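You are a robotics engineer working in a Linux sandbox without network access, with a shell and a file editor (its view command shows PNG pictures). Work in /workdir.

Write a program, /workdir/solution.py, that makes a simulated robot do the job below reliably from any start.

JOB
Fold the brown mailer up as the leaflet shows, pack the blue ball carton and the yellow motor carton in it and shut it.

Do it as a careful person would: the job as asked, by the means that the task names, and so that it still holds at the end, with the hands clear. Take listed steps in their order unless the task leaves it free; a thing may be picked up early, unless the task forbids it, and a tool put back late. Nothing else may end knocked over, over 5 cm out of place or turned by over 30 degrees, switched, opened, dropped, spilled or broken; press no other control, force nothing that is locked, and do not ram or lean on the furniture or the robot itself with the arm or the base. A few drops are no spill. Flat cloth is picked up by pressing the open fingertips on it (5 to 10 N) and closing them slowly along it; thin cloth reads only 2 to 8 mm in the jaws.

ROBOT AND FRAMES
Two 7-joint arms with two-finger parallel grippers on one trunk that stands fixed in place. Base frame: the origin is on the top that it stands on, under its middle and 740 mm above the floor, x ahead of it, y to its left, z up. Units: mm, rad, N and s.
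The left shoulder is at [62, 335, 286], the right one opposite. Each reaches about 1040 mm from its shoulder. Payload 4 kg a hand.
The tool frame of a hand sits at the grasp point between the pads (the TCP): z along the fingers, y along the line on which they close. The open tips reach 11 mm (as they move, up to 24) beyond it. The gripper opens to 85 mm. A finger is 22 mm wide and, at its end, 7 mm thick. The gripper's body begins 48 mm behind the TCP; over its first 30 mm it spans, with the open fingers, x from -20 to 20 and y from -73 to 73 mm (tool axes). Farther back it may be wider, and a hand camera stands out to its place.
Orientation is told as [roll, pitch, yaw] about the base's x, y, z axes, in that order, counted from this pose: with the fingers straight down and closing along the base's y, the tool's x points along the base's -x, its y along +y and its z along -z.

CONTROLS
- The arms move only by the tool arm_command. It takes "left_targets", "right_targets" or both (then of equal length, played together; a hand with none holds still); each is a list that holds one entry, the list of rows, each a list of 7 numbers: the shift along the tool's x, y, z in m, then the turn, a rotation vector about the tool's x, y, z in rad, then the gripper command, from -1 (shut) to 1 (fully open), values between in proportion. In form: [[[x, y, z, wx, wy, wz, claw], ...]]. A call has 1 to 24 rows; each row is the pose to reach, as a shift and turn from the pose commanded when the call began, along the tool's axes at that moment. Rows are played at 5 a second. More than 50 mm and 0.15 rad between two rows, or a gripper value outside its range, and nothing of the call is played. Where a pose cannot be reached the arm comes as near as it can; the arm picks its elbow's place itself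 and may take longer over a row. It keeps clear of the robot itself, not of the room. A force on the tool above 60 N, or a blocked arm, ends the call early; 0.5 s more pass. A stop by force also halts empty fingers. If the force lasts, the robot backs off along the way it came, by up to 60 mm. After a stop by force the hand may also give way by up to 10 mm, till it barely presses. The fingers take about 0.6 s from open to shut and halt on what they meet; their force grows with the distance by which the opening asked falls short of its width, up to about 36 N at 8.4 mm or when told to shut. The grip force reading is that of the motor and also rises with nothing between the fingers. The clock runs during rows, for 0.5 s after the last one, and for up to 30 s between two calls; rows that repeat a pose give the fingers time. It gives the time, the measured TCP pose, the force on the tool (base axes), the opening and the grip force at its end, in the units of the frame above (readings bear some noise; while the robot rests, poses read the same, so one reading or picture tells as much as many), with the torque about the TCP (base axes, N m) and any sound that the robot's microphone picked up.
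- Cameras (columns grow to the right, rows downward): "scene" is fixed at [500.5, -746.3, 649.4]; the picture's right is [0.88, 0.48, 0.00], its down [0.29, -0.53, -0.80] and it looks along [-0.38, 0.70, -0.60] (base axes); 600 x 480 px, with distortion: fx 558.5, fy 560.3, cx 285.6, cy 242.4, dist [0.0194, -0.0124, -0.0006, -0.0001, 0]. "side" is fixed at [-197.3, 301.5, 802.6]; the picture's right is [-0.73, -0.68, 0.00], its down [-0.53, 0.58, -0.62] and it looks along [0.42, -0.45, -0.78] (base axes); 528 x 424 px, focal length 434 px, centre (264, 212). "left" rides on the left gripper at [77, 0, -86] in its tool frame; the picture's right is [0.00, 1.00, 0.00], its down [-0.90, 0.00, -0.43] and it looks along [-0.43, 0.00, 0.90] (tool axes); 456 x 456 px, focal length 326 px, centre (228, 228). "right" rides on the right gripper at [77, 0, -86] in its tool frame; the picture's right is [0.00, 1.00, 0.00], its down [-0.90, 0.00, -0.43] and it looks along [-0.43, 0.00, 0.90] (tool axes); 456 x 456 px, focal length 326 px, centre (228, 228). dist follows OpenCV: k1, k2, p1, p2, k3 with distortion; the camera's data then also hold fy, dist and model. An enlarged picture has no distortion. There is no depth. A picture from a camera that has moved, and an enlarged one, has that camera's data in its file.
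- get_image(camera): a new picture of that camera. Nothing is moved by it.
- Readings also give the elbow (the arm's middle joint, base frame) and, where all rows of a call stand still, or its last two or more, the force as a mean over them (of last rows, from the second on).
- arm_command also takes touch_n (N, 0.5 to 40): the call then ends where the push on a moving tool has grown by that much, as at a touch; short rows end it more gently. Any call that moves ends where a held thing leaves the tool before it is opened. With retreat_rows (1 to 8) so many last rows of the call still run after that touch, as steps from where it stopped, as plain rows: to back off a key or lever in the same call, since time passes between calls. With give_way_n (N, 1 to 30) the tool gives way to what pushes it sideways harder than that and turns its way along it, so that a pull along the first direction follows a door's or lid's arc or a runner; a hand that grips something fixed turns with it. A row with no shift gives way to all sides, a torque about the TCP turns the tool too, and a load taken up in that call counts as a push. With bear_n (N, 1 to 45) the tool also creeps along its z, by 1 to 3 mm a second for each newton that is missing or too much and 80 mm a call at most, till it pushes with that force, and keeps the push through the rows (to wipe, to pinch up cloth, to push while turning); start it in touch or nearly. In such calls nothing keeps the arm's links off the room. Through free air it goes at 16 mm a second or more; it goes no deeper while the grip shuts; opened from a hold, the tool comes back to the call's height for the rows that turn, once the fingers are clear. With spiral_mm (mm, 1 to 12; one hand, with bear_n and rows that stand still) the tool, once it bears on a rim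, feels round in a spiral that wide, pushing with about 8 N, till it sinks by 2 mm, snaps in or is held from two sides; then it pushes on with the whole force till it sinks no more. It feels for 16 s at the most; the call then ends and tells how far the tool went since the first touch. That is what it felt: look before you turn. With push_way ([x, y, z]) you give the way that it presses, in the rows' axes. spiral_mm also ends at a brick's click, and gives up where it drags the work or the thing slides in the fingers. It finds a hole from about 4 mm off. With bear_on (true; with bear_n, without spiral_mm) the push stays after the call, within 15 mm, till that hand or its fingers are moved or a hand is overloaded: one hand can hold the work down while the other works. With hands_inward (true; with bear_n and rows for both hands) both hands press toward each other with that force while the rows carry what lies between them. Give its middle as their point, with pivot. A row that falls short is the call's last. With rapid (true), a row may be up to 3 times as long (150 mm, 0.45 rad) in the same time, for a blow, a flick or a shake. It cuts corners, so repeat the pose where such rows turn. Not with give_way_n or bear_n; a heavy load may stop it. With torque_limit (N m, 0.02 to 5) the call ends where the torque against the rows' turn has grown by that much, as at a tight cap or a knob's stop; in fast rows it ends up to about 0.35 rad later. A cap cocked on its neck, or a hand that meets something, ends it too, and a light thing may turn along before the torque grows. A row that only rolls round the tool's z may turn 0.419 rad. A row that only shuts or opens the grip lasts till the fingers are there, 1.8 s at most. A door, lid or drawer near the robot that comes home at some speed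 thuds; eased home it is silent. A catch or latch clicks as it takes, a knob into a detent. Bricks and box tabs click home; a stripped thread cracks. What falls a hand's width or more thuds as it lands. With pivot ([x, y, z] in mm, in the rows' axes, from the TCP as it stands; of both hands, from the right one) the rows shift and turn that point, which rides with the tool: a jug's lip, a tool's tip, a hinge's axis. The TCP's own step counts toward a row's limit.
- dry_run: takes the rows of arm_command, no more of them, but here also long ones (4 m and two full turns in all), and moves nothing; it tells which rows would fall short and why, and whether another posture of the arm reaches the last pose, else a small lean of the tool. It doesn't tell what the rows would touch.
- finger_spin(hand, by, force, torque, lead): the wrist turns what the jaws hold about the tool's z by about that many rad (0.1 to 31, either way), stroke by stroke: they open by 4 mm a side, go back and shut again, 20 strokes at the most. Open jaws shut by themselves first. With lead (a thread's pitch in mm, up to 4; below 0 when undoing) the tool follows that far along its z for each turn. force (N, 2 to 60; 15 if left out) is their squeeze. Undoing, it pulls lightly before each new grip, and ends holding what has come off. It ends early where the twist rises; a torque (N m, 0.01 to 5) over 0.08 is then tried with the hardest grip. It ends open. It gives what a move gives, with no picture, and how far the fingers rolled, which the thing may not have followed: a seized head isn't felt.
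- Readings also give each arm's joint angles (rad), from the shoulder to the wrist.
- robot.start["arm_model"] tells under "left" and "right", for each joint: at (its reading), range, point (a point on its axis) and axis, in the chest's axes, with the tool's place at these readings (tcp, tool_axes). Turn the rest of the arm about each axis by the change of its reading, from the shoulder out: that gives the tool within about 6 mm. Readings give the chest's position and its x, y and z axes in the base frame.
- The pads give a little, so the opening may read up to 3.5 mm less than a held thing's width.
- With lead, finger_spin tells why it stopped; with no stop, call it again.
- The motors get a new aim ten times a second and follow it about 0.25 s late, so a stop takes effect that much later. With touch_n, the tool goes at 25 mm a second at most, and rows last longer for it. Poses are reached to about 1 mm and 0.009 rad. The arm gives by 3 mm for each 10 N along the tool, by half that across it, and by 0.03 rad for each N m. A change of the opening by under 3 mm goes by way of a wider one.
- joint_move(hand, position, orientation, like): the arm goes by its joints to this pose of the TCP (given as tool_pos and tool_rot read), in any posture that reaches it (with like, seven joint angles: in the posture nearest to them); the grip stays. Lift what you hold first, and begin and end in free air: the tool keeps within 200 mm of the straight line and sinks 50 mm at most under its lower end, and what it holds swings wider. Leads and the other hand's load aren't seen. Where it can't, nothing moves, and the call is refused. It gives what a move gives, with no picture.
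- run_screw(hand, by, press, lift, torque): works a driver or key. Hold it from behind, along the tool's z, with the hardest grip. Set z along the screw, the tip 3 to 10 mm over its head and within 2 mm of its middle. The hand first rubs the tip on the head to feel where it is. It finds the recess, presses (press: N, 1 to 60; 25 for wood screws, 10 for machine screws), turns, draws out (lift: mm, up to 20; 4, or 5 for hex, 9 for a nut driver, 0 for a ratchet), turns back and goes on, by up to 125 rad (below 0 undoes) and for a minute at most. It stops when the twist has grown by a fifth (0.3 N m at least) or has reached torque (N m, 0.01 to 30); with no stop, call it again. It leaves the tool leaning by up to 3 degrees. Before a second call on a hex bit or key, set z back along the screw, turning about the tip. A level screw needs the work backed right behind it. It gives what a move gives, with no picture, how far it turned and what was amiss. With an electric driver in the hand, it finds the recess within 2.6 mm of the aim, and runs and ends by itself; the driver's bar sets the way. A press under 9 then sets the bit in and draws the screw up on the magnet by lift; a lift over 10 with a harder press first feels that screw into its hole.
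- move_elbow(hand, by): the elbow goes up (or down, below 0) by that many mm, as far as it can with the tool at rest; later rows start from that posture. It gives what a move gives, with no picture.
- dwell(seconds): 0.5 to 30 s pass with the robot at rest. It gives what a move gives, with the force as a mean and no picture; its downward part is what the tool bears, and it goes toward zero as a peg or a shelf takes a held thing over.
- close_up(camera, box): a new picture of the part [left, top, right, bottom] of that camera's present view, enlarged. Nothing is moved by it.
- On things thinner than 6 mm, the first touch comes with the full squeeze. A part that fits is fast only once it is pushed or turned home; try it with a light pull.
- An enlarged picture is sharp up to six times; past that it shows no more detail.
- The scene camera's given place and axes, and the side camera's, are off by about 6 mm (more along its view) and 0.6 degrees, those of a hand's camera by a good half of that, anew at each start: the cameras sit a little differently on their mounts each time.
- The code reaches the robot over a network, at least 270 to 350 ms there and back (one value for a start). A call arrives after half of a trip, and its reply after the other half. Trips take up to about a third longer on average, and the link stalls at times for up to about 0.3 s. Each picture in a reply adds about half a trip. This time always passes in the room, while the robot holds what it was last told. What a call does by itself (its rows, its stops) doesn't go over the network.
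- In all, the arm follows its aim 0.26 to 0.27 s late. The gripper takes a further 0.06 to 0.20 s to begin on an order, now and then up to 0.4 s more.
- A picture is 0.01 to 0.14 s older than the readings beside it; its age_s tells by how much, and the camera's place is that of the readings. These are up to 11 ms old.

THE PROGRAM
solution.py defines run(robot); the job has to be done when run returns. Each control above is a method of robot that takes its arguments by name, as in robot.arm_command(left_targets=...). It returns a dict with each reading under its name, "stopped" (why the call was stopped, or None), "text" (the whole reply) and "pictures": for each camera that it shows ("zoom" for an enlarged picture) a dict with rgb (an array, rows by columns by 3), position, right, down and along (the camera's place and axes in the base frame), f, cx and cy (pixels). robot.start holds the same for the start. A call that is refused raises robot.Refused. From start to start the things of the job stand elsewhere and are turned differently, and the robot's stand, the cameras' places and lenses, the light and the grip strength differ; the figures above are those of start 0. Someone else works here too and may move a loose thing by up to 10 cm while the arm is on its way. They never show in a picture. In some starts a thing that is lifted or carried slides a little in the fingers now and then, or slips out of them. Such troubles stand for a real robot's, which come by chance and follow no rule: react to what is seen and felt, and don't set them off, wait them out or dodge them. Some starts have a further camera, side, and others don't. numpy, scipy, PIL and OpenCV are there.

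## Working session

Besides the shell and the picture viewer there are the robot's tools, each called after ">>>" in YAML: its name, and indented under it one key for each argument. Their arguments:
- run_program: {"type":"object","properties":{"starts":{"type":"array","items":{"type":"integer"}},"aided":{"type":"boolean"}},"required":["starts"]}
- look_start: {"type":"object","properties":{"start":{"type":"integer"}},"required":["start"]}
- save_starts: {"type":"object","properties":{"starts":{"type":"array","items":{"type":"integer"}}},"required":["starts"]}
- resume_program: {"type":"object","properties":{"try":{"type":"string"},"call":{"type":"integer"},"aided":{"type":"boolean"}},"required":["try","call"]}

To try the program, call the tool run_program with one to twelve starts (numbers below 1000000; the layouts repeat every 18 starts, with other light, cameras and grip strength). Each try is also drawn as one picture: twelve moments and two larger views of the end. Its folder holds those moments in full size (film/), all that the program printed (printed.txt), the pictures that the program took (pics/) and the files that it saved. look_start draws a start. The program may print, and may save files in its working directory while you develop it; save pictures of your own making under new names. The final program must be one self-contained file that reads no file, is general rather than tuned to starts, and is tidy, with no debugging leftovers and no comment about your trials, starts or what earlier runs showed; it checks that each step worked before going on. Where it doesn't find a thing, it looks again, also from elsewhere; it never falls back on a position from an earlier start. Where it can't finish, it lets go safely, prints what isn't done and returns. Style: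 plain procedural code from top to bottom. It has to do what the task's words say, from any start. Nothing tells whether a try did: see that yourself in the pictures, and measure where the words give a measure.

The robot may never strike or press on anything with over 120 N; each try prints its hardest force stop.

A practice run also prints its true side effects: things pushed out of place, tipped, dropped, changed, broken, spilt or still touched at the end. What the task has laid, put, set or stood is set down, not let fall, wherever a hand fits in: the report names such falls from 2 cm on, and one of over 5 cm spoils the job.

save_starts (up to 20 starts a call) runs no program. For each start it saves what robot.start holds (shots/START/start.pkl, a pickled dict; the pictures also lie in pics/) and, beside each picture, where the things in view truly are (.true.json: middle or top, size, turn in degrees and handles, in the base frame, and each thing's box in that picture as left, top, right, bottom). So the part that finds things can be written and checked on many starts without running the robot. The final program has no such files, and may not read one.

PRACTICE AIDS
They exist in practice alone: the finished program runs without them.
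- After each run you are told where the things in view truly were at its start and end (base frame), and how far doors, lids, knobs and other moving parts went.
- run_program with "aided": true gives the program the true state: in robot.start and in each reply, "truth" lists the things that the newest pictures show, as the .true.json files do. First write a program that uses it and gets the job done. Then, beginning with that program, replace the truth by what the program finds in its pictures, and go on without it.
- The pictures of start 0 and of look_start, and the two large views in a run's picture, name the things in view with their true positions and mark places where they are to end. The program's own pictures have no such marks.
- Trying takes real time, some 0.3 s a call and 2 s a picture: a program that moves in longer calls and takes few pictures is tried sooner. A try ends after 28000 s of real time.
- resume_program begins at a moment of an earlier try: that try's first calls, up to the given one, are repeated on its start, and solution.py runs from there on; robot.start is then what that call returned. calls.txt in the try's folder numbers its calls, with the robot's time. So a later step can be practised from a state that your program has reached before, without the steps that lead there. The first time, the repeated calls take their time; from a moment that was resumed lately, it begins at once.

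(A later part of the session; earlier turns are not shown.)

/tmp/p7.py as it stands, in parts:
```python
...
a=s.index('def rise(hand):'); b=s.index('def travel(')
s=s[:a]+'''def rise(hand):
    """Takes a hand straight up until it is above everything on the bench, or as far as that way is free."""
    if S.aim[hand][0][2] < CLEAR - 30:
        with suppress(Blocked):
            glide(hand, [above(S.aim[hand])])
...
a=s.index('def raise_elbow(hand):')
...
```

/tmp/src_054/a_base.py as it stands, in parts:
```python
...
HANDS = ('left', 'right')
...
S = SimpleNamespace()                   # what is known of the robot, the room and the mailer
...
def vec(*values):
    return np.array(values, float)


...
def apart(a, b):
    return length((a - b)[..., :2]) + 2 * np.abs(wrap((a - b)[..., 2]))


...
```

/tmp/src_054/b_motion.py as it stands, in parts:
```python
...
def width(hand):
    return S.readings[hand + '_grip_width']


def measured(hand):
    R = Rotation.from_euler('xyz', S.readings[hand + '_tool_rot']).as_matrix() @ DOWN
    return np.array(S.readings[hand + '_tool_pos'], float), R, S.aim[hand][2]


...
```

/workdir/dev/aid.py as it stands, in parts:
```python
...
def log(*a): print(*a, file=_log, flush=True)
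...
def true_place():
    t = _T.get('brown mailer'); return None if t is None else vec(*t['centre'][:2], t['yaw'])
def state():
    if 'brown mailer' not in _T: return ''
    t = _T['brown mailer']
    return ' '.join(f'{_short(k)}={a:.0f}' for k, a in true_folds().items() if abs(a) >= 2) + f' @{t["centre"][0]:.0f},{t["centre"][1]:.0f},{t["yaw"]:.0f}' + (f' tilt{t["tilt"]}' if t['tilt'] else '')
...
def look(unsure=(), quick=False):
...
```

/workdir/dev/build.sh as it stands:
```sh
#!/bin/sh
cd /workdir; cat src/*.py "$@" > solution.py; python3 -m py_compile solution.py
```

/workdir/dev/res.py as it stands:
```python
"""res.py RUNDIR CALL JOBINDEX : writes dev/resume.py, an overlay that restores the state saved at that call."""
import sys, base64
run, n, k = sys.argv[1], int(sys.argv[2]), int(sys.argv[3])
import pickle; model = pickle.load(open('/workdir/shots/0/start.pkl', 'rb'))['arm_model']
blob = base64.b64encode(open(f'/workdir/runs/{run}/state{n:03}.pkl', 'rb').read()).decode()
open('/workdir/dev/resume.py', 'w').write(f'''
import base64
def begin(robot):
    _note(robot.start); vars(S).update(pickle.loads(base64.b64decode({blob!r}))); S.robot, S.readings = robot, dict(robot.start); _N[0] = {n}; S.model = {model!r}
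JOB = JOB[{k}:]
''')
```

```bash
cd /workdir; grep -h "leant" runs/*/log.txt | sed 's/.*\[.the/the/' | cut -c1-250 | sort | uniq -c | head -20; grep -l leant runs/*/log.txt; for r in 035 038 041 043 044 045 053; do f=$(ls -d runs/${r}_*/ | head -1)solution.py; echo "== $f"; awk '/^def raise_front/,/^def back_path/' $f | grep -e bear_down -e "clip" -e "pressing" -e "press("; awk '/^def front_path/,/^def raise_front/' $f | grep -e "edge ="; done; grep -h -A1 "'hold': (" runs/0[345]*/log.txt | grep -o "{'hold': (-\?[0-9]*, -\?1), 'work'" | sort | uniq -c
```

```text
      1      ['left hand out of reach, approached as far as the arm can: row 3 (row 3: the arm would meet the other arm; short by 3.0 mm and 0.052 rad)', 'the left forearm leant on something, up to 6 N']
      1 the left forearm leant on something, up to 19 N']
      1 the left forearm leant on something, up to 43 N', 'stopped (left hand): the arm was blocked; the commanded pose is now the measured one']
      1 the left forearm leant on something, up to 6 N']
      1 the left upper arm leant on something, up to 116 N', 'hardest press of base, trunk or arm so far: 95 N', 'stops so far: 1']
      1 the left upper arm leant on something, up to 12 N', 'hardest press of base, trunk or arm so far: 49 N', 'stops so far: 2']
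      1 the left upper arm leant on something, up to 13 N', 'hardest press of base, trunk or arm so far: 49 N', 'stops so far: 2']
      1 the left upper arm leant on something, up to 14 N', 'hardest press of base, trunk or arm so far: 49 N', 'stops so far: 2']
      2 the left upper arm leant on something, up to 15 N', 'hardest press of base, trunk or arm so far: 49 N', 'stops so far: 2']
      2 the left upper arm leant on something, up to 16 N', 'hardest press of base, trunk or arm so far: 49 N', 'stops so far: 2']
      3 the left upper arm leant on something, up to 17 N', 'hardest press of base, trunk or arm so far: 49 N', 'stops so far: 2']
      1 the left upper arm leant on something, up to 18 N', 'hardest press of base, trunk or arm so far: 95 N', 'stops so far: 1']
      1 the left upper arm leant on something, up to 19 N', 'hardest press of base, trunk or arm so far: 49 N', 'stops so far: 3']
      1 the left upper arm leant on something, up to 24 N', 'hardest press of base, trunk or arm so far: 49 N', 'stops so far: 3']
      1 the left upper arm leant on something, up to 31 N', 'hardest press of base, trunk or arm so far: 36 N', 'stops so far: 1']
      1 the left upper arm leant on something, up to 31 N', 'stops so far: 1', 'stopped (left hand): the arm was blocked; the commanded pose is now the measured one']
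      1 the left upper arm leant on something, up to 32 N', 'stops so far: 1']
      1 the left upper arm leant on something, up to 44 N', 'hardest press of base, trunk or arm so far: 36 N', 'stops so far: 1']
      1 the left upper arm leant on something, up to 47 N', 'hardest press of base, trunk or arm so far: 49 N', 'stops so far: 3', 'stopped (left hand): the arm was blocked (upper arm on something outside); the commanded pose is now the measured one']
      1 the left upper arm leant on something, up to 55 N', 'hardest press of base, trunk or arm so far: 50 N', 'stops so far: 2']
runs/027_start8/log.txt
runs/028_start8/log.txt
runs/030_start8/log.txt
runs/035_start4/log.txt
runs/039_start30/log.txt
runs/041_start49/log.txt
runs/046_start1016/log.txt
runs/055_start1037/log.txt
== runs/035_start0/solution.py
    holds = {(turn, camera): [pressing(0, 30, lean(25, heading(90 + turn), camera * V), 80)]
    bear_down(holder, path[0], 35)
== runs/038_start11/solution.py
    holds = {(turn, camera): [pressing(0, 30 + abs(turn) / 4, lean(25, heading(90 + turn), camera * heading(90 + turn)), 80)]
    bear_down(holder, path[0], 35)
== runs/041_start36/solution.py
    holds = {(turn, camera): [pressing(0, 30 + abs(turn) / 4, lean(25, heading(90 + turn), camera * heading(90 + turn)), 80)]
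    bear_down(holder, path[0], 35)
== runs/043_start58/solution.py
    holds = {(turn, camera): [pressing(0, 30 + abs(turn) / 4, lean(25, heading(90 + turn), camera * heading(90 + turn)), 80)]
    bear_down(holder, path[0], 33)
== runs/044_start72/solution.py
    holds = {(turn, camera): [pressing(0, 30 + abs(turn) / 4, lean(25, heading(90 + turn), camera * heading(90 + turn)), 80)]
    bear_down(holder, path[0], 33)
== runs/045_start1009/solution.py
    holds = {(turn, camera): [pressing(0, 30 + abs(turn) / 4, lean(25, way, camera * way), 80)]
    bear_down(holder, path[0], 33)
    S.place = S.place + inward * np.clip(13 + inward @ S.readings[hand + '_contact_force'], 0, 4)
    edge = ((-0.7, -4.5), (-0.7, 9.5), (5, 9.5), (12, 9.5), (22, 9), (30, 8.5), (45, 7), (60, 5.5), (70, 4),
== runs/053_start1015/solution.py
    holds = {(turn, camera): [pressing(0, 30 + abs(turn) / 4, lean(25, way, camera * way), 80)]
    bear_down(holder, path[0], 33)
    press(holder, 33, 1, shift=0.6 * along * (along @ S.readings[holder + '_contact_force']), bear_on=True)
    S.place = S.place + inward * np.clip(13 + inward @ S.readings[hand + '_contact_force'], 0, 4)
    edge = ((-0.7, -4.5), (-0.7, 9.5), (5, 9.5), (12, 9.5), (22, 9), (30, 8.5), (45, 7), (60, 5.5), (70, 4),
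      4 {'hold': (-25, -1), 'work'
      3 {'hold': (-25, 1), 'work'
      5 {'hold': (-50, -1), 'work'
     10 {'hold': (-50, 1), 'work'
      7 {'hold': (0, -1), 'work'
      7 {'hold': (0, 1), 'work'
      5 {'hold': (25, -1), 'work'
     36 {'hold': (25, 1), 'work'
      2 {'hold': (50, -1), 'work'
      8 {'hold': (50, 1), 'work'
```

```bash
cd /workdir; grep -h -B4 -A1 "leant" runs/055_start1037/log.txt | cut -c1-420; for r in 041_start36 046_start1020; do grep -m1 "choose" runs/$r/log.txt | cut -c1-200; done; awk '/^def raise_front/,/^def back_path/' runs/044_start72/solution.py; grep -h -A12 "bear_down>press" runs/04[34]*/log.txt | grep -c . ; for f in runs/04[0-46]*/log.txt runs/053*/log.txt; do grep -m1 "raise_front>bear_down>press" $f | sed 's/.*press//' | cut -c1-90; done | awk '{print}' | head -60
```

```text
#61 154/148 joint enter>approach>swing_to r tip[195 -56 802] F[-0.2  1.  -0.4] w85.3 q[ 0.2  0.5  2.2  1.5  1.4  1.8 -0.6] HOLD l [ 5.3 26.2  6.4] F[-2.9 -0.5 33.5] w85.9 q[1.32, 0.85, -0.2, 1.8, -0.66, 0.46, -1.27]  @-37,-181,-91  
#62 REFUSED joint_move right it found no way there; nothing moved
  detour right [ 0.2  0.5  2.2  1.5  1.4  1.8 -0.6] [ 0.7 -1.  -0.2  1.6 -0.5  1.5 -0.6] [ 2.5 -0.   0.   1.9  0.   1.3  0.6] [ -33. -147.  606.]
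#63 173/160 joint enter>approach>swing_to r tip[245 215 536] F[ 0.7 -0.7 -0.6] w85.3 q[ 1.  -0.9  1.2  1.5 -0.4  2.   1.3] HOLD l [ 5.2 26.2  6.4] F[-4.3 -1.7 31.8] w85.9 q[1.32, 0.84, -0.2, 1.8, -0.66, 0.46, -1.27]  @-37,-181,-91  
#64 180/164 joint enter>approach>swing_to r tip[ -30 -135  289] F[ 0.4 -0.2 -0.1] w85.3 q[ 2.4 -0.  -0.1  1.9  0.   1.3  0.6] HOLD l [ 5.2 26.1  6.4] F[-3.2 -1.5 33.3] w85.9 q[1.32, 0.84, -0.2, 1.8, -0.66, 0.46, -1.27]  @-37,-181,-91  ['the left forearm leant on something, up to 19 N']
#65 185/167 arm_c raise_front>enter>approach r tip[ -27 -135    8] F[-0.   0.1  0.6] w0.0 q[ 2.4  0.5 -0.   2.4  0.1  0.3  0.5] HOLD l [ 5.2 26.2  6.4] F[-4.6 -1.6 33.1] w85.9 q[1.32, 0.84, -0.2, 1.8, -0.66, 0.46, -1.27]  @-37,-181,-91  
  choose 1 0.1s [ 228.  -192.7   62.9] side 0 margin 45 score 35 {'hold': 'left', 'work': 'right'} {'work': (30, 0), 'hold': (0, 1)} {'work': 0.0, 'hold': 0.0}
  choose 1 0.6s [ 221.7 -200.9   98.6] side 0 margin 44 score 35 {'hold': 'left', 'work': 'right'} {'hold': (-50, -1), 'work': (30, 0)} {'hold': 0.0, 'work': 0.0}
def raise_front():
    """Lifts the front wall by its edge, then folds it well past upright so that it stays up."""
    if folded('front'):
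        return
    holds = {(turn, camera): [pressing(0, 30 + abs(turn) / 4, lean(25, heading(90 + turn), camera * heading(90 + turn)), 80)]
             for turn in (0, 25, -25, 50, -50) for camera in (1, -1)}
    paths = {(u, turn): front_path(u, 35, turn) for u, turn in ((30, 0), (-30, 0), (30, 30), (-30, -30))}
    plan = arrange([way_of(0, [(0, -40, 0)], swept({'front': 30}, {'front': 90}, {'front': 145}), hold=holds, work=paths)])
    holder, path = enter(plan, 'hold')
    bear_down(holder, path[0], 33)
    hand, path = enter(plan, 'work')
    work(hand, path[1:10], step=2.5)
    work(hand, path[10:14], step=10)
    work(hand, path[14:], step=8)
    wait(4)
    work(hand, path[:20:-1] + [shifted(path[20], -30 * V)], step=12)
    rise(hand)
    let_go()
    confirm({'front': 85})


def back_path(s, turn):
510
 l tip[-1 20  7] F[ 4.1  4.  34.5] w83.5 q[1.6 0.8 0.2 1.8 0.7 0.4 1.4]  @229,-193,63  
 l tip[-1 20  7] F[ 4.2  2.3 34.7] w84.2 q[ 1.6  0.8  0.2  2.   0.8  0.4 -2.1]  @246,-104,
 r tip[ 5 27  6] F[-6.9  1.5 32.5] w84.6 q[1.6 0.9 0.1 1.7 0.7 0.5 1.4]  @249,201,85  
 l tip[-6 26  7] F[ 4.2 -2.7 33.8] w86.1 q[1.6 0.8 0.1 1.8 0.7 0.6 1.2]  @236,-146,106  
 r tip[ 4 27  7] F[-5.9  2.5 32.1] w85.0 q[1.6 0.8 0.2 1.8 0.7 0.3 1.6]  @230,211,99  
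 l tip[-4 27  7] F[ 7.4  1.1 31.5] w87.0 q[1.6 0.8 0.2 1.8 0.7 0.3 1.6]  @260,-197,85  
 r tip[ 5 28  7] F[-5.4 -1.2 31.6] w85.3 q[1.5 0.9 0.1 1.7 0.7 0.6 1.3]  @275,163,73  
 l tip[ 4 26  7] F[-6.5  0.9 33.4] w83.5 q[ 1.4  0.8 -0.2  1.8 -0.6  0.5 -1.3]  @-53,-179,
 l tip[-6 28  7] F[ 6.8  0.5 32.6] w85.2 q[1.6 0.9 0.1 1.6 0.6 0.6 1.3]  @223,-202,98  
 l tip[ 0 20  7] F[ 2.   3.5 34.7] w86.8 q[ 1.8  0.8  0.5  2.1  0.7 -0.1 -1.4]  @214,-146,
 l tip[ 1 20  6] F[-4.8  0.2 31.4] w85.7 q[ 1.4  0.9 -0.1  1.6 -0.6  0.8 -1. ]  @-48,-180,
 r tip[-7 36  7] F[-2.  -2.2 34.9] w82.9 q[ 1.7  0.8  0.8  2.3 -0.4  0.5 -1.8]  @273,-153,
 l tip[-1 19  7] F[ 4.3  0.8 33. ] w84.7 q[ 1.6  0.8  0.2  2.   0.8  0.4 -2.1]  @246,-104,
 l tip[ 6 33  7] F[ 3.6  1.  32.5] w83.2 q[ 1.6  0.8  0.1  1.9  0.5  0.8 -2.5]  @223,-62,7
 l tip[-1 19  7] F[ 4.3  6.8 32. ] w85.0 q[ 1.6  0.8  0.4  2.1  0.5 -0.1 -1. ]  @229,-174,
 r tip[ 4 27  7] F[-4.9  3.2 30.1] w86.9 q[1.6 0.8 0.2 1.8 0.7 0.3 1.6]  @266,201,96  
 l tip[-6 28  7] F[ 7.   2.9 31.3] w83.8 q[1.6 0.8 0.2 1.8 0.6 0.3 1.6]  @260,-197,85  
 r tip[ 8 37  7] F[-4.2 -4.2 30.9] w85.7 q[ 1.4  0.9 -0.4  1.7  1.1  0.9  0.8]  @160,147,5
 l tip[ 5 28  7] F[-5.4  0.7 32.1] w85.1 q[ 1.4  0.8 -0.2  1.8 -0.6  0.5 -1.3]  @-54,-182,
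 l tip[-9 36  7] F[ 6.8  1.3 29. ] w86.7 q[1.7 0.8 0.3 1.8 0.6 0.2 1.7]  @223,-202,99  
 l tip[ 0 19  7] F[ 2.   5.4 31.5] w84.5 q[ 1.7  0.8  0.4  2.   0.6  0.  -1.3]  @222,-172,
 l tip[ 5 28  7] F[-5.4  1.8 31.4] w83.4 q[ 1.4  0.8 -0.2  1.8 -0.7  0.5 -1.3]  @-58,-182,
 l tip[-1 20  7] F[ 4.9  2.2 33.2] w83.5 q[1.5 0.8 0.2 1.8 0.7 0.4 1.3]  @273,-153,77  
 l tip[-1 19  7] F[ 4.   4.1 32.2] w84.5 q[1.5 0.8 0.2 1.9 0.7 0.3 1.4]  @297,-142,73  
 l tip[-1 21  7] F[ 4.1  4.6 32.5] w86.1 q[1.6 0.8 0.2 1.8 0.7 0.3 1.4]  @229,-193,63  
 r tip[ 5 28  7] F[-7.   1.3 31.1] w82.8 q[1.6 0.9 0.1 1.7 0.7 0.5 1.4]  @249,201,85  
 l tip[-6 28  7] F[ 5.7 -0.1 32.2] w84.8 q[1.6 0.8 0.1 1.8 0.7 0.6 1.2]  @236,-146,106  
 l tip[ 7 35  7] F[ 4.5  1.3 33.6] w84.1 q[ 1.6  0.8  0.1  1.9  0.5  0.8 -2.5]  @223,-62,7
 r tip[ 5 27  7] F[-7.4  2.4 33.3] w85.1 q[1.6 0.8 0.2 1.8 0.7 0.3 1.6]  @230,211,99  
 l tip[-1 20  7] F[ 2.1  8.1 31.6] w83.2 q[ 1.6  0.8  0.4  2.1  0.5 -0.1 -1. ]  @240,-169,
 r tip[10 37  7] F[-4.5 -3.1 30.6] w86.5 q[ 1.4  0.9 -0.4  1.7  1.1  0.9  0.8]  @160,148,5
 r tip[ 5 28  7] F[-5.  -1.5 29.7] w86.4 q[1.5 0.9 0.1 1.7 0.6 0.6 1.3]  @275,163,73  
 l tip[ 5 27  6] F[-5.1 -0.2 29.9] w86.8 q[ 1.3  0.8 -0.2  1.8 -0.6  0.5 -1.3]  @-33,-181,
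 l tip[-5 26  7] F[ 3.6  7.1 31.7] w86.1 q[ 1.4  0.7  0.1  2.2  0.2 -0.2 -0.3]  @211,-148,
 l tip[-8 36  7] F[ 7.9  0.4 31.5] w84.1 q[1.7 0.8 0.3 1.9 0.6 0.2 1.8]  @219,-203,96  
 l tip[ 5 29  7] F[-5.8  2.  32.6] w84.4 q[ 1.4  0.8 -0.2  1.8 -0.6  0.5 -1.3]  @-56,-181,
 r tip[ 5 28  7] F[-5.3  3.4 29.9] w86.2 q[1.6 0.8 0.2 1.8 0.7 0.3 1.6]  @266,201,96  
 l tip[-9 36  7] F[10.   3.6 32.5] w83.8 q[ 1.5  0.8  0.2  1.9  0.3  0.  -0.7]  @260,-197,
 l tip[-9 36  7] F[ 7.   1.5 30.9] w83.7 q[ 1.7  0.8  0.3  1.8  0.6  0.2 -1.4]  @223,-202,
 l tip[ 6 28  7] F[-6.8  1.1 33.3] w83.3 q[ 1.4  0.8 -0.2  1.8 -0.7  0.5 -1.3]  @-48,-183,
 r tip[ 5 26  7] F[-6.3  3.7 30.2] w86.4 q[1.6 0.8 0.2 1.8 0.7 0.3 1.6]  @266,201,96  
 l tip[-6 27  6] F[ 8.3  3.5 32.5] w83.1 q[1.6 0.8 0.2 1.8 0.6 0.3 1.6]  @260,-197,85  
 l tip[ 6 27  7] F[-6.9  1.1 30. ] w86.6 q[ 1.4  0.9 -0.2  1.7 -0.6  0.5  1.8]  @-54,-195,
 l tip[ 4 28  7] F[-5.6  1.8 29.9] w83.8 q[ 1.4  0.9 -0.2  1.8 -0.6  0.5 -1.4]  @-72,-197,
```

```bash
cd /workdir; ls runs/054_start1033/pics | grep png | tr '\n' ' ' | cut -c1-3000; sed -n 275,335p runs/054_start1033/calls.txt | awk '{printf "%s@%s %s; ",$1,$2,substr($4,1,3)}'; ls runs/054_start1033/film
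```

```text
000_left.png 000_right.png 000_scene.png 000_side.png 001_scene.png 002_side.png 003_left.png 004_right.png 008_right.png 010_right.png 013_right.png 015_right.png 018_right.png 020_right.png 021_scene.png 022_side.png 028_left.png 030_left.png 033_left.png 035_left.png 038_left.png 040_left.png 041_scene.png 042_side.png 045_scene.png 046_side.png 047_left.png 048_right.png 069_scene.png 070_side.png 071_left.png 072_right.png 075_scene.png 076_side.png 077_left.png 078_right.png 085_scene.png 086_side.png 087_left.png 088_right.png 093_scene.png 094_side.png 095_left.png 096_right.png 119_scene.png 120_side.png 121_left.png 122_right.png 126_scene.png 127_side.png 128_left.png 129_right.png 137_scene.png 138_side.png 139_left.png 144_scene.png 145_side.png 146_left.png 147_right.png 167_scene.png 168_side.png 169_left.png 170_right.png 188_scene.png 189_side.png 190_left.png 191_right.png 193_scene.png 194_side.png 195_left.png 196_right.png 202_scene.png 203_side.png 204_left.png 217_scene.png 218_side.png 219_left.png 225_scene.png 226_side.png 227_left.png 233_scene.png 234_side.png 235_left.png 236_right.png 252_scene.png 253_side.png 254_right.png 258_scene.png 259_side.png 260_right.png 275_scene.png 276_side.png 277_right.png 294_scene.png 295_side.png 296_right.png 301_scene.png 302_side.png 303_right.png 309_scene.png 310_side.png 311_left.png 312_right.png 322_scene.png 323_side.png 324_left.png 325_right.png 354_scene.png 355_side.png 356_left.png 357_right.png 359_scene.png 360_side.png 361_left.png 362_right.png 372_scene.png 373_side.png 374_left.png 375_right.png 407_scene.png 408_side.png 409_left.png 410_right.png 412_scene.png 413_side.png 414_left.png 415_right.png 425_scene.png 426_side.png 427_left.png 428_right.png 458_scene.png 459_side.png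 460_left.png 461_right.png 463_scene.png 464_side.png 465_left.png 466_right.png 476_scene.png 477_side.png 478_left.png 479_right.png 509_scene.png 510_side.png 511_left.png 512_right.png 514_scene.png 515_side.png 516_left.png 517_right.png 527_scene.png 528_side.png 529_left.png 530_right.png 
275@588.1 joi; 276@592.0 joi; 277@592.3 get; 278@592.8 get; 279@593.2 get; 280@593.7 get; 281@596.2 arm; 282@599.0 arm; 283@601.2 arm; 284@603.6 joi; 285@606.0 arm; 286@607.4 arm; 287@608.9 arm; 288@610.3 arm; 289@615.2 arm; 290@615.5 get; 291@615.9 get; 292@616.4 get; 293@616.8 get; 294@620.2 arm; 295@623.1 arm; 296@626.5 arm; 297@629.7 arm; 298@631.9 arm; 299@635.0 arm; 300@636.8 arm; 301@639.6 arm; 302@640.6 arm; 303@642.2 arm; 304@644.8 arm; 305@646.1 arm; 306@647.3 arm; 307@648.9 arm; 308@651.5 arm; 309@652.7 arm; 310@654.1 arm; 311@655.8 arm; 312@658.4 arm; 313@659.6 arm; 314@661.4 arm; 315@663.0 arm; 316@664.8 arm; 317@666.6 arm; 318@668.4 arm; 319@671.1 joi; 320@675.1 joi; 321@675.4 get; 322@675.9 get; 323@676.4 get; 324@676.8 get; 325@683.0 joi; 326@683.3 get; 327@683.7 get; 328@684.2 get; 329@684.6 get; 330@687.1 arm; 331@689.9 arm; 332@692.2 arm; 333@694.5 joi; 334@697.0 arm; 335@698.5 arm; 00_0s.png
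01_80s.png
02_136s.png
03_234s.png
04_379s.png
05_483s.png
06_579s.png
07_675s.png
08_800s.png
09_989s.png
10_1032s.png
11_1140s.png
```

```bash
cd /workdir; python3 - <<'E'
import cv2,numpy as np
P='runs/054_start1033/pics/'
names=['309_scene','311_left','312_right','322_scene','324_left','325_right','354_scene','356_left','357_right']
ims=[]
for n in names:
    im=cv2.imread(P+n+'.png')
    if 'scene' in n: im=im[60:340,0:280]
    im=cv2.resize(im,(480,480),interpolation=cv2.INTER_CUBIC); cv2.putText(im,n,(5,20),0,0.7,(0,0,255),2); ims.append(im)
cv2.imwrite('/tmp/a.png',np.vstack([np.hstack(ims[i:i+3]) for i in (0,3,6)]))
E
```

```text
(no output)
```

View /tmp/a.png

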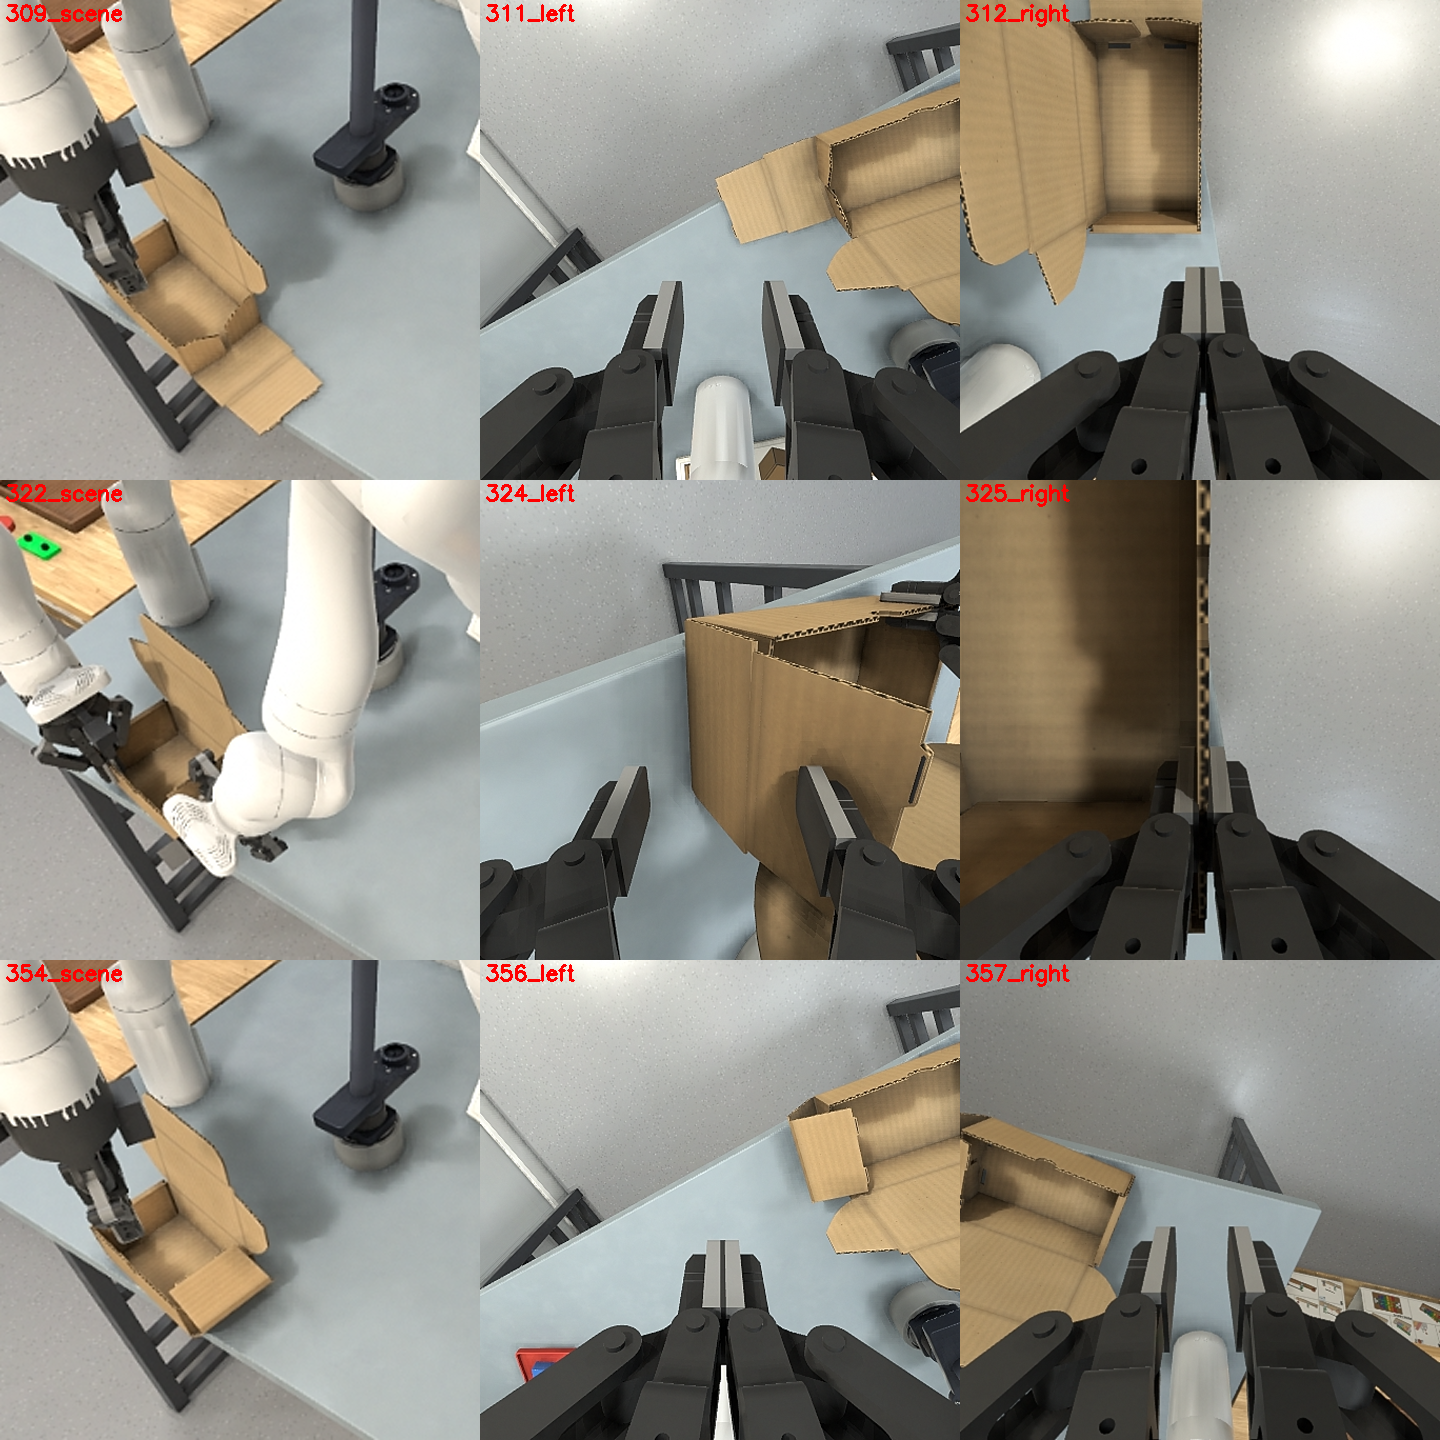

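```bash
cd /workdir; ls runs/055_start1033/*.pkl | tr '\n' ' '; python3 dev/res.py 055_start1033 35 6; cat >> dev/resume.py <<'E'
_b2 = begin
def begin(robot):
    _b2(robot); _N[0] = 274
    S.aim = {h: (None, None, min(width(h), 85.0)) for h in HANDS}; S.aim = {h: measured(h) for h in HANDS}
    S.place = vec(317, -66, 81); S.locked = [-1]
    S.folds.update({'front': 90, 'back': 86, ('outer', -1): 90, ('top', -1): 85, ('inner', -1): 95, ('front ear', -1): 90, ('back ear', -1): 90, ('front ear', 1): 82, ('back ear', 1): 85})
    log(state())
    assert apart(true_place(), S.place) < 30, state()
    look()
JOB = JOB[:1]
_ls = lock_side; _C = [0]
def lock_side(hand, s):
    _C[0] += 1
    if _C[0] > 2: raise SystemExit
    _ls(hand, s)
E
sh dev/build.sh dev/aid.py dev/resume.py
```

```text
runs/055_start1033/look001.pkl runs/055_start1033/look002.pkl runs/055_start1033/look003.pkl runs/055_start1033/state035.pkl runs/055_start1033/state061.pkl 
```

>>> resume_program:
  try: "054_start1033"
  call: 274
  aided: true

```text
start 1033: the program ran to its end; ended at 826 s after 122 calls; force stops 1, the hardest at 60 N; side effects: spares mailer front is still touched; picture: runs/056_start1033/film.png
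truly, at the start (base frame, mm): brown mailer middle [265.0, 201.0, 2.0], turned 96.0 degrees; blue ball carton middle [171.0, 616.0, 13.0], turned 146.0 degrees; brown mailer inside top [261.0, 200.0, 3.0], turned 96.0 degrees; yellow motor carton middle [133.0, 549.0, 14.0], turned 155.0 degrees; brown mailer left front ear middle [360.0, 97.0, 2.0], turned to -0.0 degrees (shut 90.0, open 0.0); brown mailer left inner wall middle [286.0, 11.0, 2.0], turned to -0.0 degrees (shut 90.0, open 0.0); brown mailer left wall top middle [282.0, 44.0, 2.0], turned to -0.0 degrees (shut 90.0, open 0.0); brown mailer left outer wall middle [279.0, 78.0, 2.0], turned to 0.0 degrees (shut 90.0, open 0.0); order tray middle [152.0, 583.0, 5.0], turned 150.0 degrees; brown mailer left back ear middle [195.0, 79.0, 2.0], turned to 0.0 degrees (shut 90.0, open 0.0); brown mailer front wall middle [349.0, 210.0, 2.0], turned to -0.0 degrees (shut 90.0, open 0.0); brown mailer back wall middle [181.0, 192.0, 2.0], turned to -0.0 degrees (shut 90.0, open 0.0); brown mailer left lid wing middle [110.0, 79.0, 2.0], turned to 0.0 degrees (shut 90.0, open 0.0); brown mailer right front ear middle [336.0, 323.0, 2.0], turned to -0.0 degrees (shut 90.0, open 0.0); brown mailer lid middle [99.0, 183.0, 2.0], turned to -0.0 degrees (shut 90.0, open 0.0)
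truly, at the end (base frame, mm): brown mailer middle [312.0, -63.0, 2.0], turned 80.0 degrees; blue ball carton middle [171.0, 616.0, 13.0], turned 146.0 degrees; brown mailer inside top [308.0, -62.0, 3.0], turned 80.0 degrees; yellow motor carton middle [133.0, 549.0, 14.0], turned 155.0 degrees; brown mailer left front ear middle [326.0, -157.0, 31.0], turned to 89.5 degrees (shut 90.0, open 0.0); brown mailer right wall top middle [335.0, 65.0, 53.0], turned to 56.7 degrees (shut 90.0, open 0.0); brown mailer right inner wall middle [330.0, 37.0, 67.0], turned to 50.5 degrees (shut 90.0, open 0.0); brown mailer left wall top middle [297.0, -152.0, 63.0], turned to 88.2 degrees (shut 90.0, open 0.0); brown mailer left inner wall middle [297.0, -148.0, 33.0], turned to 91.2 degrees (shut 90.0, open 0.0); brown mailer left outer wall middle [296.0, -155.0, 33.0], turned to 89.5 degrees (shut 90.0, open 0.0); brown mailer front wall middle [365.0, -72.0, 32.0], turned to 90.1 degrees (shut 90.0, open 0.0); brown mailer right outer wall middle [332.0, 48.0, 26.0], turned to 51.6 degrees (shut 90.0, open 0.0); brown mailer right lid wing middle [270.0, 51.0, 116.0], turned to 0.0 degrees (shut 90.0, open 0.0); brown mailer right front ear middle [358.0, 22.0, 31.0], turned to 86.6 degrees (shut 90.0, open 0.0); brown mailer left back ear middle [265.0, -146.0, 33.0], turned to 89.4 degrees (shut 90.0, open 0.0); brown mailer back wall middle [257.0, -53.0, 33.0], turned to 86.3 degrees (shut 90.0, open 0.0)
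truly, parts that move: brown mailer left front ear turns from 90 (shut) to 0 (open) degrees: -0 at the start, -12.9 to 142.2 on the way, 89.5 at the end; brown mailer left inner wall turns from 90 (shut) to 0 (open) degrees: -0 at the start, -0.1 to 108.6 on the way, 91.2 at the end; brown mailer left wall top turns from 90 (shut) to 0 (open) degrees: -0 at the start, -0.1 to 98 on the way, 88.2 at the end; brown mailer left outer wall turns from 90 (shut) to 0 (open) degrees: 0 at the start, -0.2 to 90.4 on the way, 89.5 at the end; brown mailer left back ear turns from 90 (shut) to 0 (open) degrees: 0 at the start, -53.6 to 147.4 on the way, 89.4 at the end; brown mailer front wall turns from 90 (shut) to 0 (open) degrees: -0 at the start, -0 to 141.1 on the way, 90.1 at the end; brown mailer back wall turns from 90 (shut) to 0 (open) degrees: -0 at the start, -0.4 to 155.4 on the way, 86.3 at the end; brown mailer left lid wing turns from 90 (shut) to 0 (open) degrees: 0 at the start, 0 to 6.8 on the way, 1 at the end
Trying again, since the tabs of a side wall did not click home.
MISS; Trying again, since the tabs of a side wall did not click home.
MISS;
```

```bash
cd /workdir; sed -n 1,52p runs/056_start1033/log.txt | sed -e 's/roll_side>//; s/ -fe=90 -be=89 -o=90 -t=88 -i=91//; s/ q\[[^]]*\]//' | cut -c1-230; echo; grep -h "lock_side" runs/053_start1019/log.txt | head -14 | sed -e 's/roll_side>//; s/ q\[[^]]*\]//' | cut -c1-230
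```

```text
front=90 back=86 +fe=80 +be=84 -fe=90 -t=88 -i=91 @311,-63,80
  look001 ['sc', 'si', 'le', 'ri'] 392/405 doubt 0.4 0.2s [ 0.  -1.3  0.4] {}
  choose 1 0.2s [311.  -64.3  80.4] side 1 margin 35 score 35 {'work': 'left', 'hold': 'right'} {'work': 0, 'hold': (-58, -10, 1)} {'work': 0.0, 'hold': 0.0}
#279 555/590 joint park>travel>swing_to l tip[201 -80 316] F[ 0.8 -0.1  0.5] w30.1 front=90 back=86 +fe=80 +be=84 -fe=90 -t=88 -i=91 @311,-63,80  
#280 557/594 joint take_hold>approach>swing_to r tip[-58 -54 277] F[-0.1  0.1  0.1] w0.0 front=90 back=86 +fe=80 +be=84 @311,-63,80  
  look002 ['sc', 'si', 'le', 'ri'] 286/286 doubt 0.4 0.2s [ 0.4 -0.7  0.3] {}
#285 561/598 arm_c hold_front>take_hold>approach r tip[-59 -51  78] F[ 0.  -0.6  1. ] w34.1 front=90 back=86 +fe=80 +be=84 @311,-63,80  
#286 562/601 arm_c hold_front>take_hold r tip[-58 -54  28] F[-0.7  0.5  0.6] w34.1 front=90 back=86 +fe=80 +be=84 @311,-63,80  
#287 564/604 arm_c hold_front>take_hold r tip[-58 -54  27] F[ 0.7 -0.3  0.4] w2.6 front=90 back=86 +fe=80 +be=84 @311,-63,80  
#288 567/606 joint enter>approach>swing_to l tip[245  -8 279] F[-1.3  0.5  0.4] w30.1 front=90 back=86 +fe=80 +be=84 @311,-63,80  
#289 570/608 arm_c raise_side>enter>approach l tip[242  -7  22] F[-0.8  0.3 -0.2] w0.1 front=90 back=86 +fe=80 +be=84 @311,-63,80  
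#290 572/610 arm_c raise_side r tip[-63 -53  35] F[ 1.1  0.4 -0.4] w2.6 front=90 back=86 +fe=80 +be=84 @311,-64,80 tilt12  
#291 574/611 arm_c raise_side l tip[208  -9   9] F[3.5 0.7 0.1] w0.1 front=90 back=86 +fe=80 +be=84 @312,-66,80 tilt12  
#292 576/613 arm_c raise_side r tip[-59 -54  27] F[-1.8 -0.9  1. ] w2.8 front=90 back=86 +fe=80 +be=84 +o=11 +t=7 +i=6 @312,-64,80  
#293 583/618 arm_c raise_side l tip[128  -8  78] F[ 0.3  0.1 -0.2] w54.8 front=89 back=86 +fe=89 +be=89 +o=84 +t=5 +i=4 @311,-63,80  
  look003 ['sc', 'si', 'le', 'ri'] 110/119 doubt 0.8 0.4s [ 1.  -0.8  0.5] {}
#298 592/623 arm_c lock_side>lock_side l tip[74 -8 63] F[2.6 1.  3.4] w56.5 front=90 back=86 +fe=90 +be=89 +o=90 +t=58 +i=11 @311,-63,81  
#299 597/626 arm_c lock_side>lock_side l tip[85 -8 53] F[0.6 0.4 7.4] w20.3 front=90 back=86 +fe=90 +be=89 +o=90 +t=100 +i=13 @311,-63,81  
#300 602/629 arm_c lock_side>lock_side l tip[77 -8 31] F[3.6 0.3 1.1] w34.2 front=90 back=86 +fe=90 +be=89 +o=90 +t=98 +i=41 @311,-64,81  
#301 607/632 arm_c lock_side>lock_side l tip[83 -9 15] F[1.5 0.9 6.5] w24.9 front=90 back=86 +fe=89 +be=89 +o=89 +t=96 +i=65 @311,-64,81  
#302 610/634 arm_c lock_side>lock_side l tip[ 86 -10  16] F[ 0.1  0.3 11.1] w21.3 front=90 back=86 +fe=89 +be=89 +o=89 +t=86 +i=80 @312,-62,80  
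#303 614/637 arm_c lock_side>lock_side l tip[ 87 -10  16] F[ 2.4  3.3 25. ] w17.1 front=90 back=86 +fe=89 +be=89 +o=89 +t=76 +i=95 @312,-63,80  
#304 616/638 arm_c lock_side>lock_side l tip[88 -9 14] F[-0.9  0.   0.3] w40.1 front=90 back=86 +fe=89 +be=89 +o=88 +t=78 +i=81 @312,-62,80  
#305 620/641 arm_c lock_side>lock_side l tip[ 87 -11  82] F[-0.3 -0.6  0.4] w0.3 front=90 back=86 +fe=86 +be=89 +o=52 +t=57 +i=51 @312,-63,80  
#306 621/642 arm_c lock_side>lock_side l tip[ 87 -11  71] F[0.5 0.7 0.4] w0.3 front=90 back=86 +fe=86 +be=89 +o=51 +t=59 +i=53 @312,-63,80  
#307 623/644 arm_c lock_side>lock_side l tip[86 -9 65] F[-0.1  0.6  5.9] w0.3 front=90 back=86 +fe=86 +be=89 +o=51 +t=63 +i=56 @312,-63,80  
#308 626/647 arm_c lock_side>lock_side>press l tip[85 -9 64] F[-0.5  4.6 20.2] w0.3 front=90 back=86 +fe=86 +be=89 +o=53 +t=55 +i=64 @312,-63,80  
#309 628/648 arm_c lock_side>lock_side l tip[90 -9 67] F[0.  0.4 0.2] w0.3 front=90 back=86 +fe=86 +be=89 +o=51 +t=57 +i=59 @312,-63,80  
#310 630/649 arm_c lock_side>lock_side l tip[91 14 64] F[-1.2 -2.3  3.5] w0.3 front=90 back=86 +fe=86 +be=89 +o=51 +t=61 +i=58 @310,-63,81  
#311 632/651 arm_c lock_side>lock_side l tip[90 15 63] F[ 3.6  2.4 24.7] w0.3 front=90 back=86 lid=-2 +fe=86 +be=89 +o=52 +t=59 +i=60 @310,-63,81  
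#312 636/653 arm_c lock_side>lock_side>press l tip[89 15 63] F[ 0.4  3.9 19.5] w0.3 front=90 back=86 lid=-2 +fe=86 +be=89 +o=53 +t=59 +i=60 @310,-63,81  
#313 638/654 arm_c lock_side>lock_side l tip[89 17 69] F[-0.1  0.9 -0.2] w0.3 front=90 back=86 lid=-2 +fe=86 +be=89 +o=52 +t=59 +i=54 @312,-63,81  
#314 640/656 arm_c lock_side>lock_side l tip[ 89 -27  64] F[-0.7  2.9  4.3] w0.3 front=90 back=86 +fe=86 +be=89 +o=53 +t=62 +i=56 @313,-63,80  
#315 642/658 arm_c lock_side>lock_side l tip[ 89 -28  63] F[ 1.3  6.  21.1] w0.3 front=90 back=86 +fe=87 +be=89 +o=54 +t=58 +i=61 @313,-62,80  
#316 645/660 arm_c lock_side>lock_side>press l tip[ 88 -28  63] F[ 1.5  4.8 19.8] w0.3 front=90 back=86 +fe=87 +be=89 +o=54 +t=58 +i=61 @313,-62,79  
#317 647/661 arm_c lock_side>lock_side l tip[ 90 -28  67] F[-0.2  0.1 -0.2] w0.3 front=90 back=86 +fe=87 +be=89 +o=53 +t=58 +i=58 @311,-63,80  
!! back_off Failed('the tabs of a side wall did not click home')
#318 649/663 arm_c back_off>back_off l tip[ 88 -26 118] F[0.4 0.1 0.1] w0.3 front=90 back=86 +fe=86 +be=89 +o=52 +t=57 +i=51 @312,-63,80  
#319 651/665 arm_c back_off>back_off>rise l tip[ 88 -26 277] F[-0.2 -0.1  0.1] w0.3 front=90 back=86 +fe=86 +be=89 +o=52 +t=57 +i=51 @312,-63,80  
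#320 652/666 arm_c back_off>back_off>set_grip r tip[-58 -54  27] F[0.2 1.2 0.4] w18.7 front=90 back=86 +fe=86 +be=89 +o=52 +t=57 +i=51 @312,-63,80  
#321 653/668 arm_c back_off>back_off r tip[-66 -55  76] F[0.6 0.  0. ] w18.7 front=90 back=86 +fe=86 +be=89 +o=52 +t=57 +i=51 @312,-63,80  
#322 654/670 arm_c back_off>back_off>rise r tip[-70 -51 275] F[-1.3 -0.   0.9] w18.7 front=90 back=86 +fe=86 +be=89 +o=52 +t=57 +i=51 @312,-63,80  
#323 656/673 joint park>travel>swing_to l tip[200 -80 316] F[ 0.2 -0.8  0.2] w0.3 front=90 back=86 +fe=86 +be=89 +o=52 +t=57 +i=51 @312,-63,80  
#324 658/677 joint park>travel>swing_to r tip[-130 -179  316] F[-0.3 -0.1  0. ] w18.7 front=90 back=86 +fe=86 +be=89 +o=51 +t=57 +i=51 @312,-63,80  
  look004 ['sc', 'si', 'le', 'ri'] 284/292 doubt 0.5 1.9s [ 0.8 -1.4  0.4] {'+fe': '62/86', '+be': '62/84', '+t': '40/57', '+i': '60/51'}
  MISS [ 0.8 -1.4  0.4]
  choose 1 0.2s [312.8 -64.4  80.4] side 1 margin 37 score 35 {'work': 'left', 'hold': 'right'} {'work': 0, 'hold': (-58, -10, 1)} {'work': 0.0, 'hold': 0.0}
#329 666/684 joint take_hold>approach>swing_to r tip[-58 -54 276] F[ 0.8 -1.2 -0.4] w18.7 front=90 back=86 +fe=86 +be=84 +o=51 +t=57 +i=51 @312,-63,80  
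  look005 ['sc', 'si', 'le', 'ri'] 250/255 doubt 0.4 0.2s [ 0.9 -0.8  0.3] {'+fe': '62/86', '+be': '62/84', '+t': '40/57', '+i': '61/51'}
#334 670/689 arm_c hold_front>take_hold>approach r tip[-57 -51  78] F[-0.1  0.2  0.4] w33.8 front=90 back=86 +fe=86 +be=84 +o=51 +t=57 +i=51 @312,-63,80  
#335 672/692 arm_c hold_front>take_hold r tip[-59 -54  28] F[-0.1 -0.2 -0.5] w33.8 front=90 back=86 +fe=86 +be=84 +o=51 +t=57 +i=51 @312,-63,80  
#336 673/694 arm_c hold_front>take_hold r tip[-59 -54  27] F[-0.4 -0.1  1.2] w2.7 front=90 back=86 +fe=86 +be=84 +o=51 +t=57 +i=51 @313,-63,80  

#285 832/708 arm_c lock_side r tip[-77  -6  62] F[-1.9  0.8  1.5] w56.8 front=90 back=90 lid=3 flap=-13 +fe=80 +be=85 -fe=90 -be=90 -o=90 -t=58 -i=11 @315,-329,118 tilt1  
#286 837/712 arm_c lock_side r tip[-87  -7  54] F[ 2.1  1.4 10.3] w22.3 front=90 back=90 lid=3 flap=-13 +fe=80 +be=85 -fe=89 -be=89 -o=86 -t=90 -i=24 @315,-329,118  
#287 842/715 arm_c lock_side r tip[-76  -7  31] F[ 1.8 -0.3  1.6] w38.2 front=90 back=90 lid=3 flap=-13 +fe=80 +be=85 -fe=90 -be=90 -o=90 -t=98 -i=38 @316,-330,118  
#288 847/718 arm_c lock_side r tip[-84  -8  14] F[ 4.6 -0.4  7.4] w24.9 front=90 back=90 lid=2 flap=-13 +fe=80 +be=85 -fe=89 -be=89 -o=89 -t=94 -i=68 @317,-331,119  
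#289 851/720 arm_c lock_side r tip[-92  -8  14] F[ 2.  -0.6  7.6] w9.2 front=90 back=90 lid=2 flap=-13 +fe=80 +be=85 -fe=90 -be=90 -o=90 -t=71 -i=109 @317,-331,119  
#290 855/723 arm_c lock_side r tip[-91  -8  11] F[ 2.8 -0.  15.6] w9.2 front=90 back=90 lid=2 flap=-13 +fe=80 +be=85 -fe=90 -be=90 -o=90 -t=81 -i=99 @316,-330,119  ['heard: click, click']
#291 857/725 arm_c lock_side r tip[-90  -7  14] F[ 0.8 -0.3  0.2] w40.8 front=90 back=90 lid=2 flap=-13 +fe=80 +be=85 -fe=90 -be=90 -o=90 -t=81 -i=98 @316,-330,118  
#292 861/728 arm_c lock_side r tip[-88  -6  82] F[ 0.3  0.3 -0.9] w0.0 front=90 back=90 lid=2 flap=-13 +fe=80 +be=85 -fe=90 -be=90 -o=90 -t=81 -i=98 @316,-330,118  
#293 863/728 arm_c lock_side r tip[-88  -6  71] F[-0.8  0.1 -0.7] w0.0 front=90 back=90 lid=2 flap=-13 +fe=80 +be=85 -fe=90 -be=90 -o=90 -t=81 -i=98 @316,-330,118  
#294 865/730 arm_c lock_side r tip[-89  -7  64] F[0.3 0.5 5.8] w0.0 front=90 back=90 lid=2 flap=-13 +fe=80 +be=85 -fe=90 -be=90 -o=90 -t=82 -i=98 @316,-330,118  
#295 869/733 arm_c lock_side>press r tip[-89  -7  63] F[ 1.2  2.5 19.7] w0.0 front=90 back=90 lid=2 flap=-13 +fe=80 +be=85 -fe=90 -be=90 -o=90 -t=90 -i=90 @316,-330,118  
#296 871/734 arm_c lock_side r tip[-88  -7  69] F[-0.3  0.1  0.7] w0.0 front=90 back=90 lid=2 flap=-13 +fe=80 +be=85 -fe=90 -be=90 -o=90 -t=89 -i=90 @316,-330,118  
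#297 874/736 arm_c lock_side>rise r tip[-85 -11 268] F[0.5 0.2 0.2] w0.0 front=90 back=90 lid=2 flap=-13 +fe=80 +be=85 -fe=90 -be=90 -o=90 -t=89 -i=90 @316,-330,118  
#386 1120/934 arm_c lock_side l tip[74 -7 63] F[0.4 0.  1.5] w56.2 front=90 back=90 lid=2 flap=-13 +fe=90 +be=91 +o=90 +t=58 +i=10 -fe=90 -be=90 -o=90 -t=89 -i=90 @260,363,42  
```

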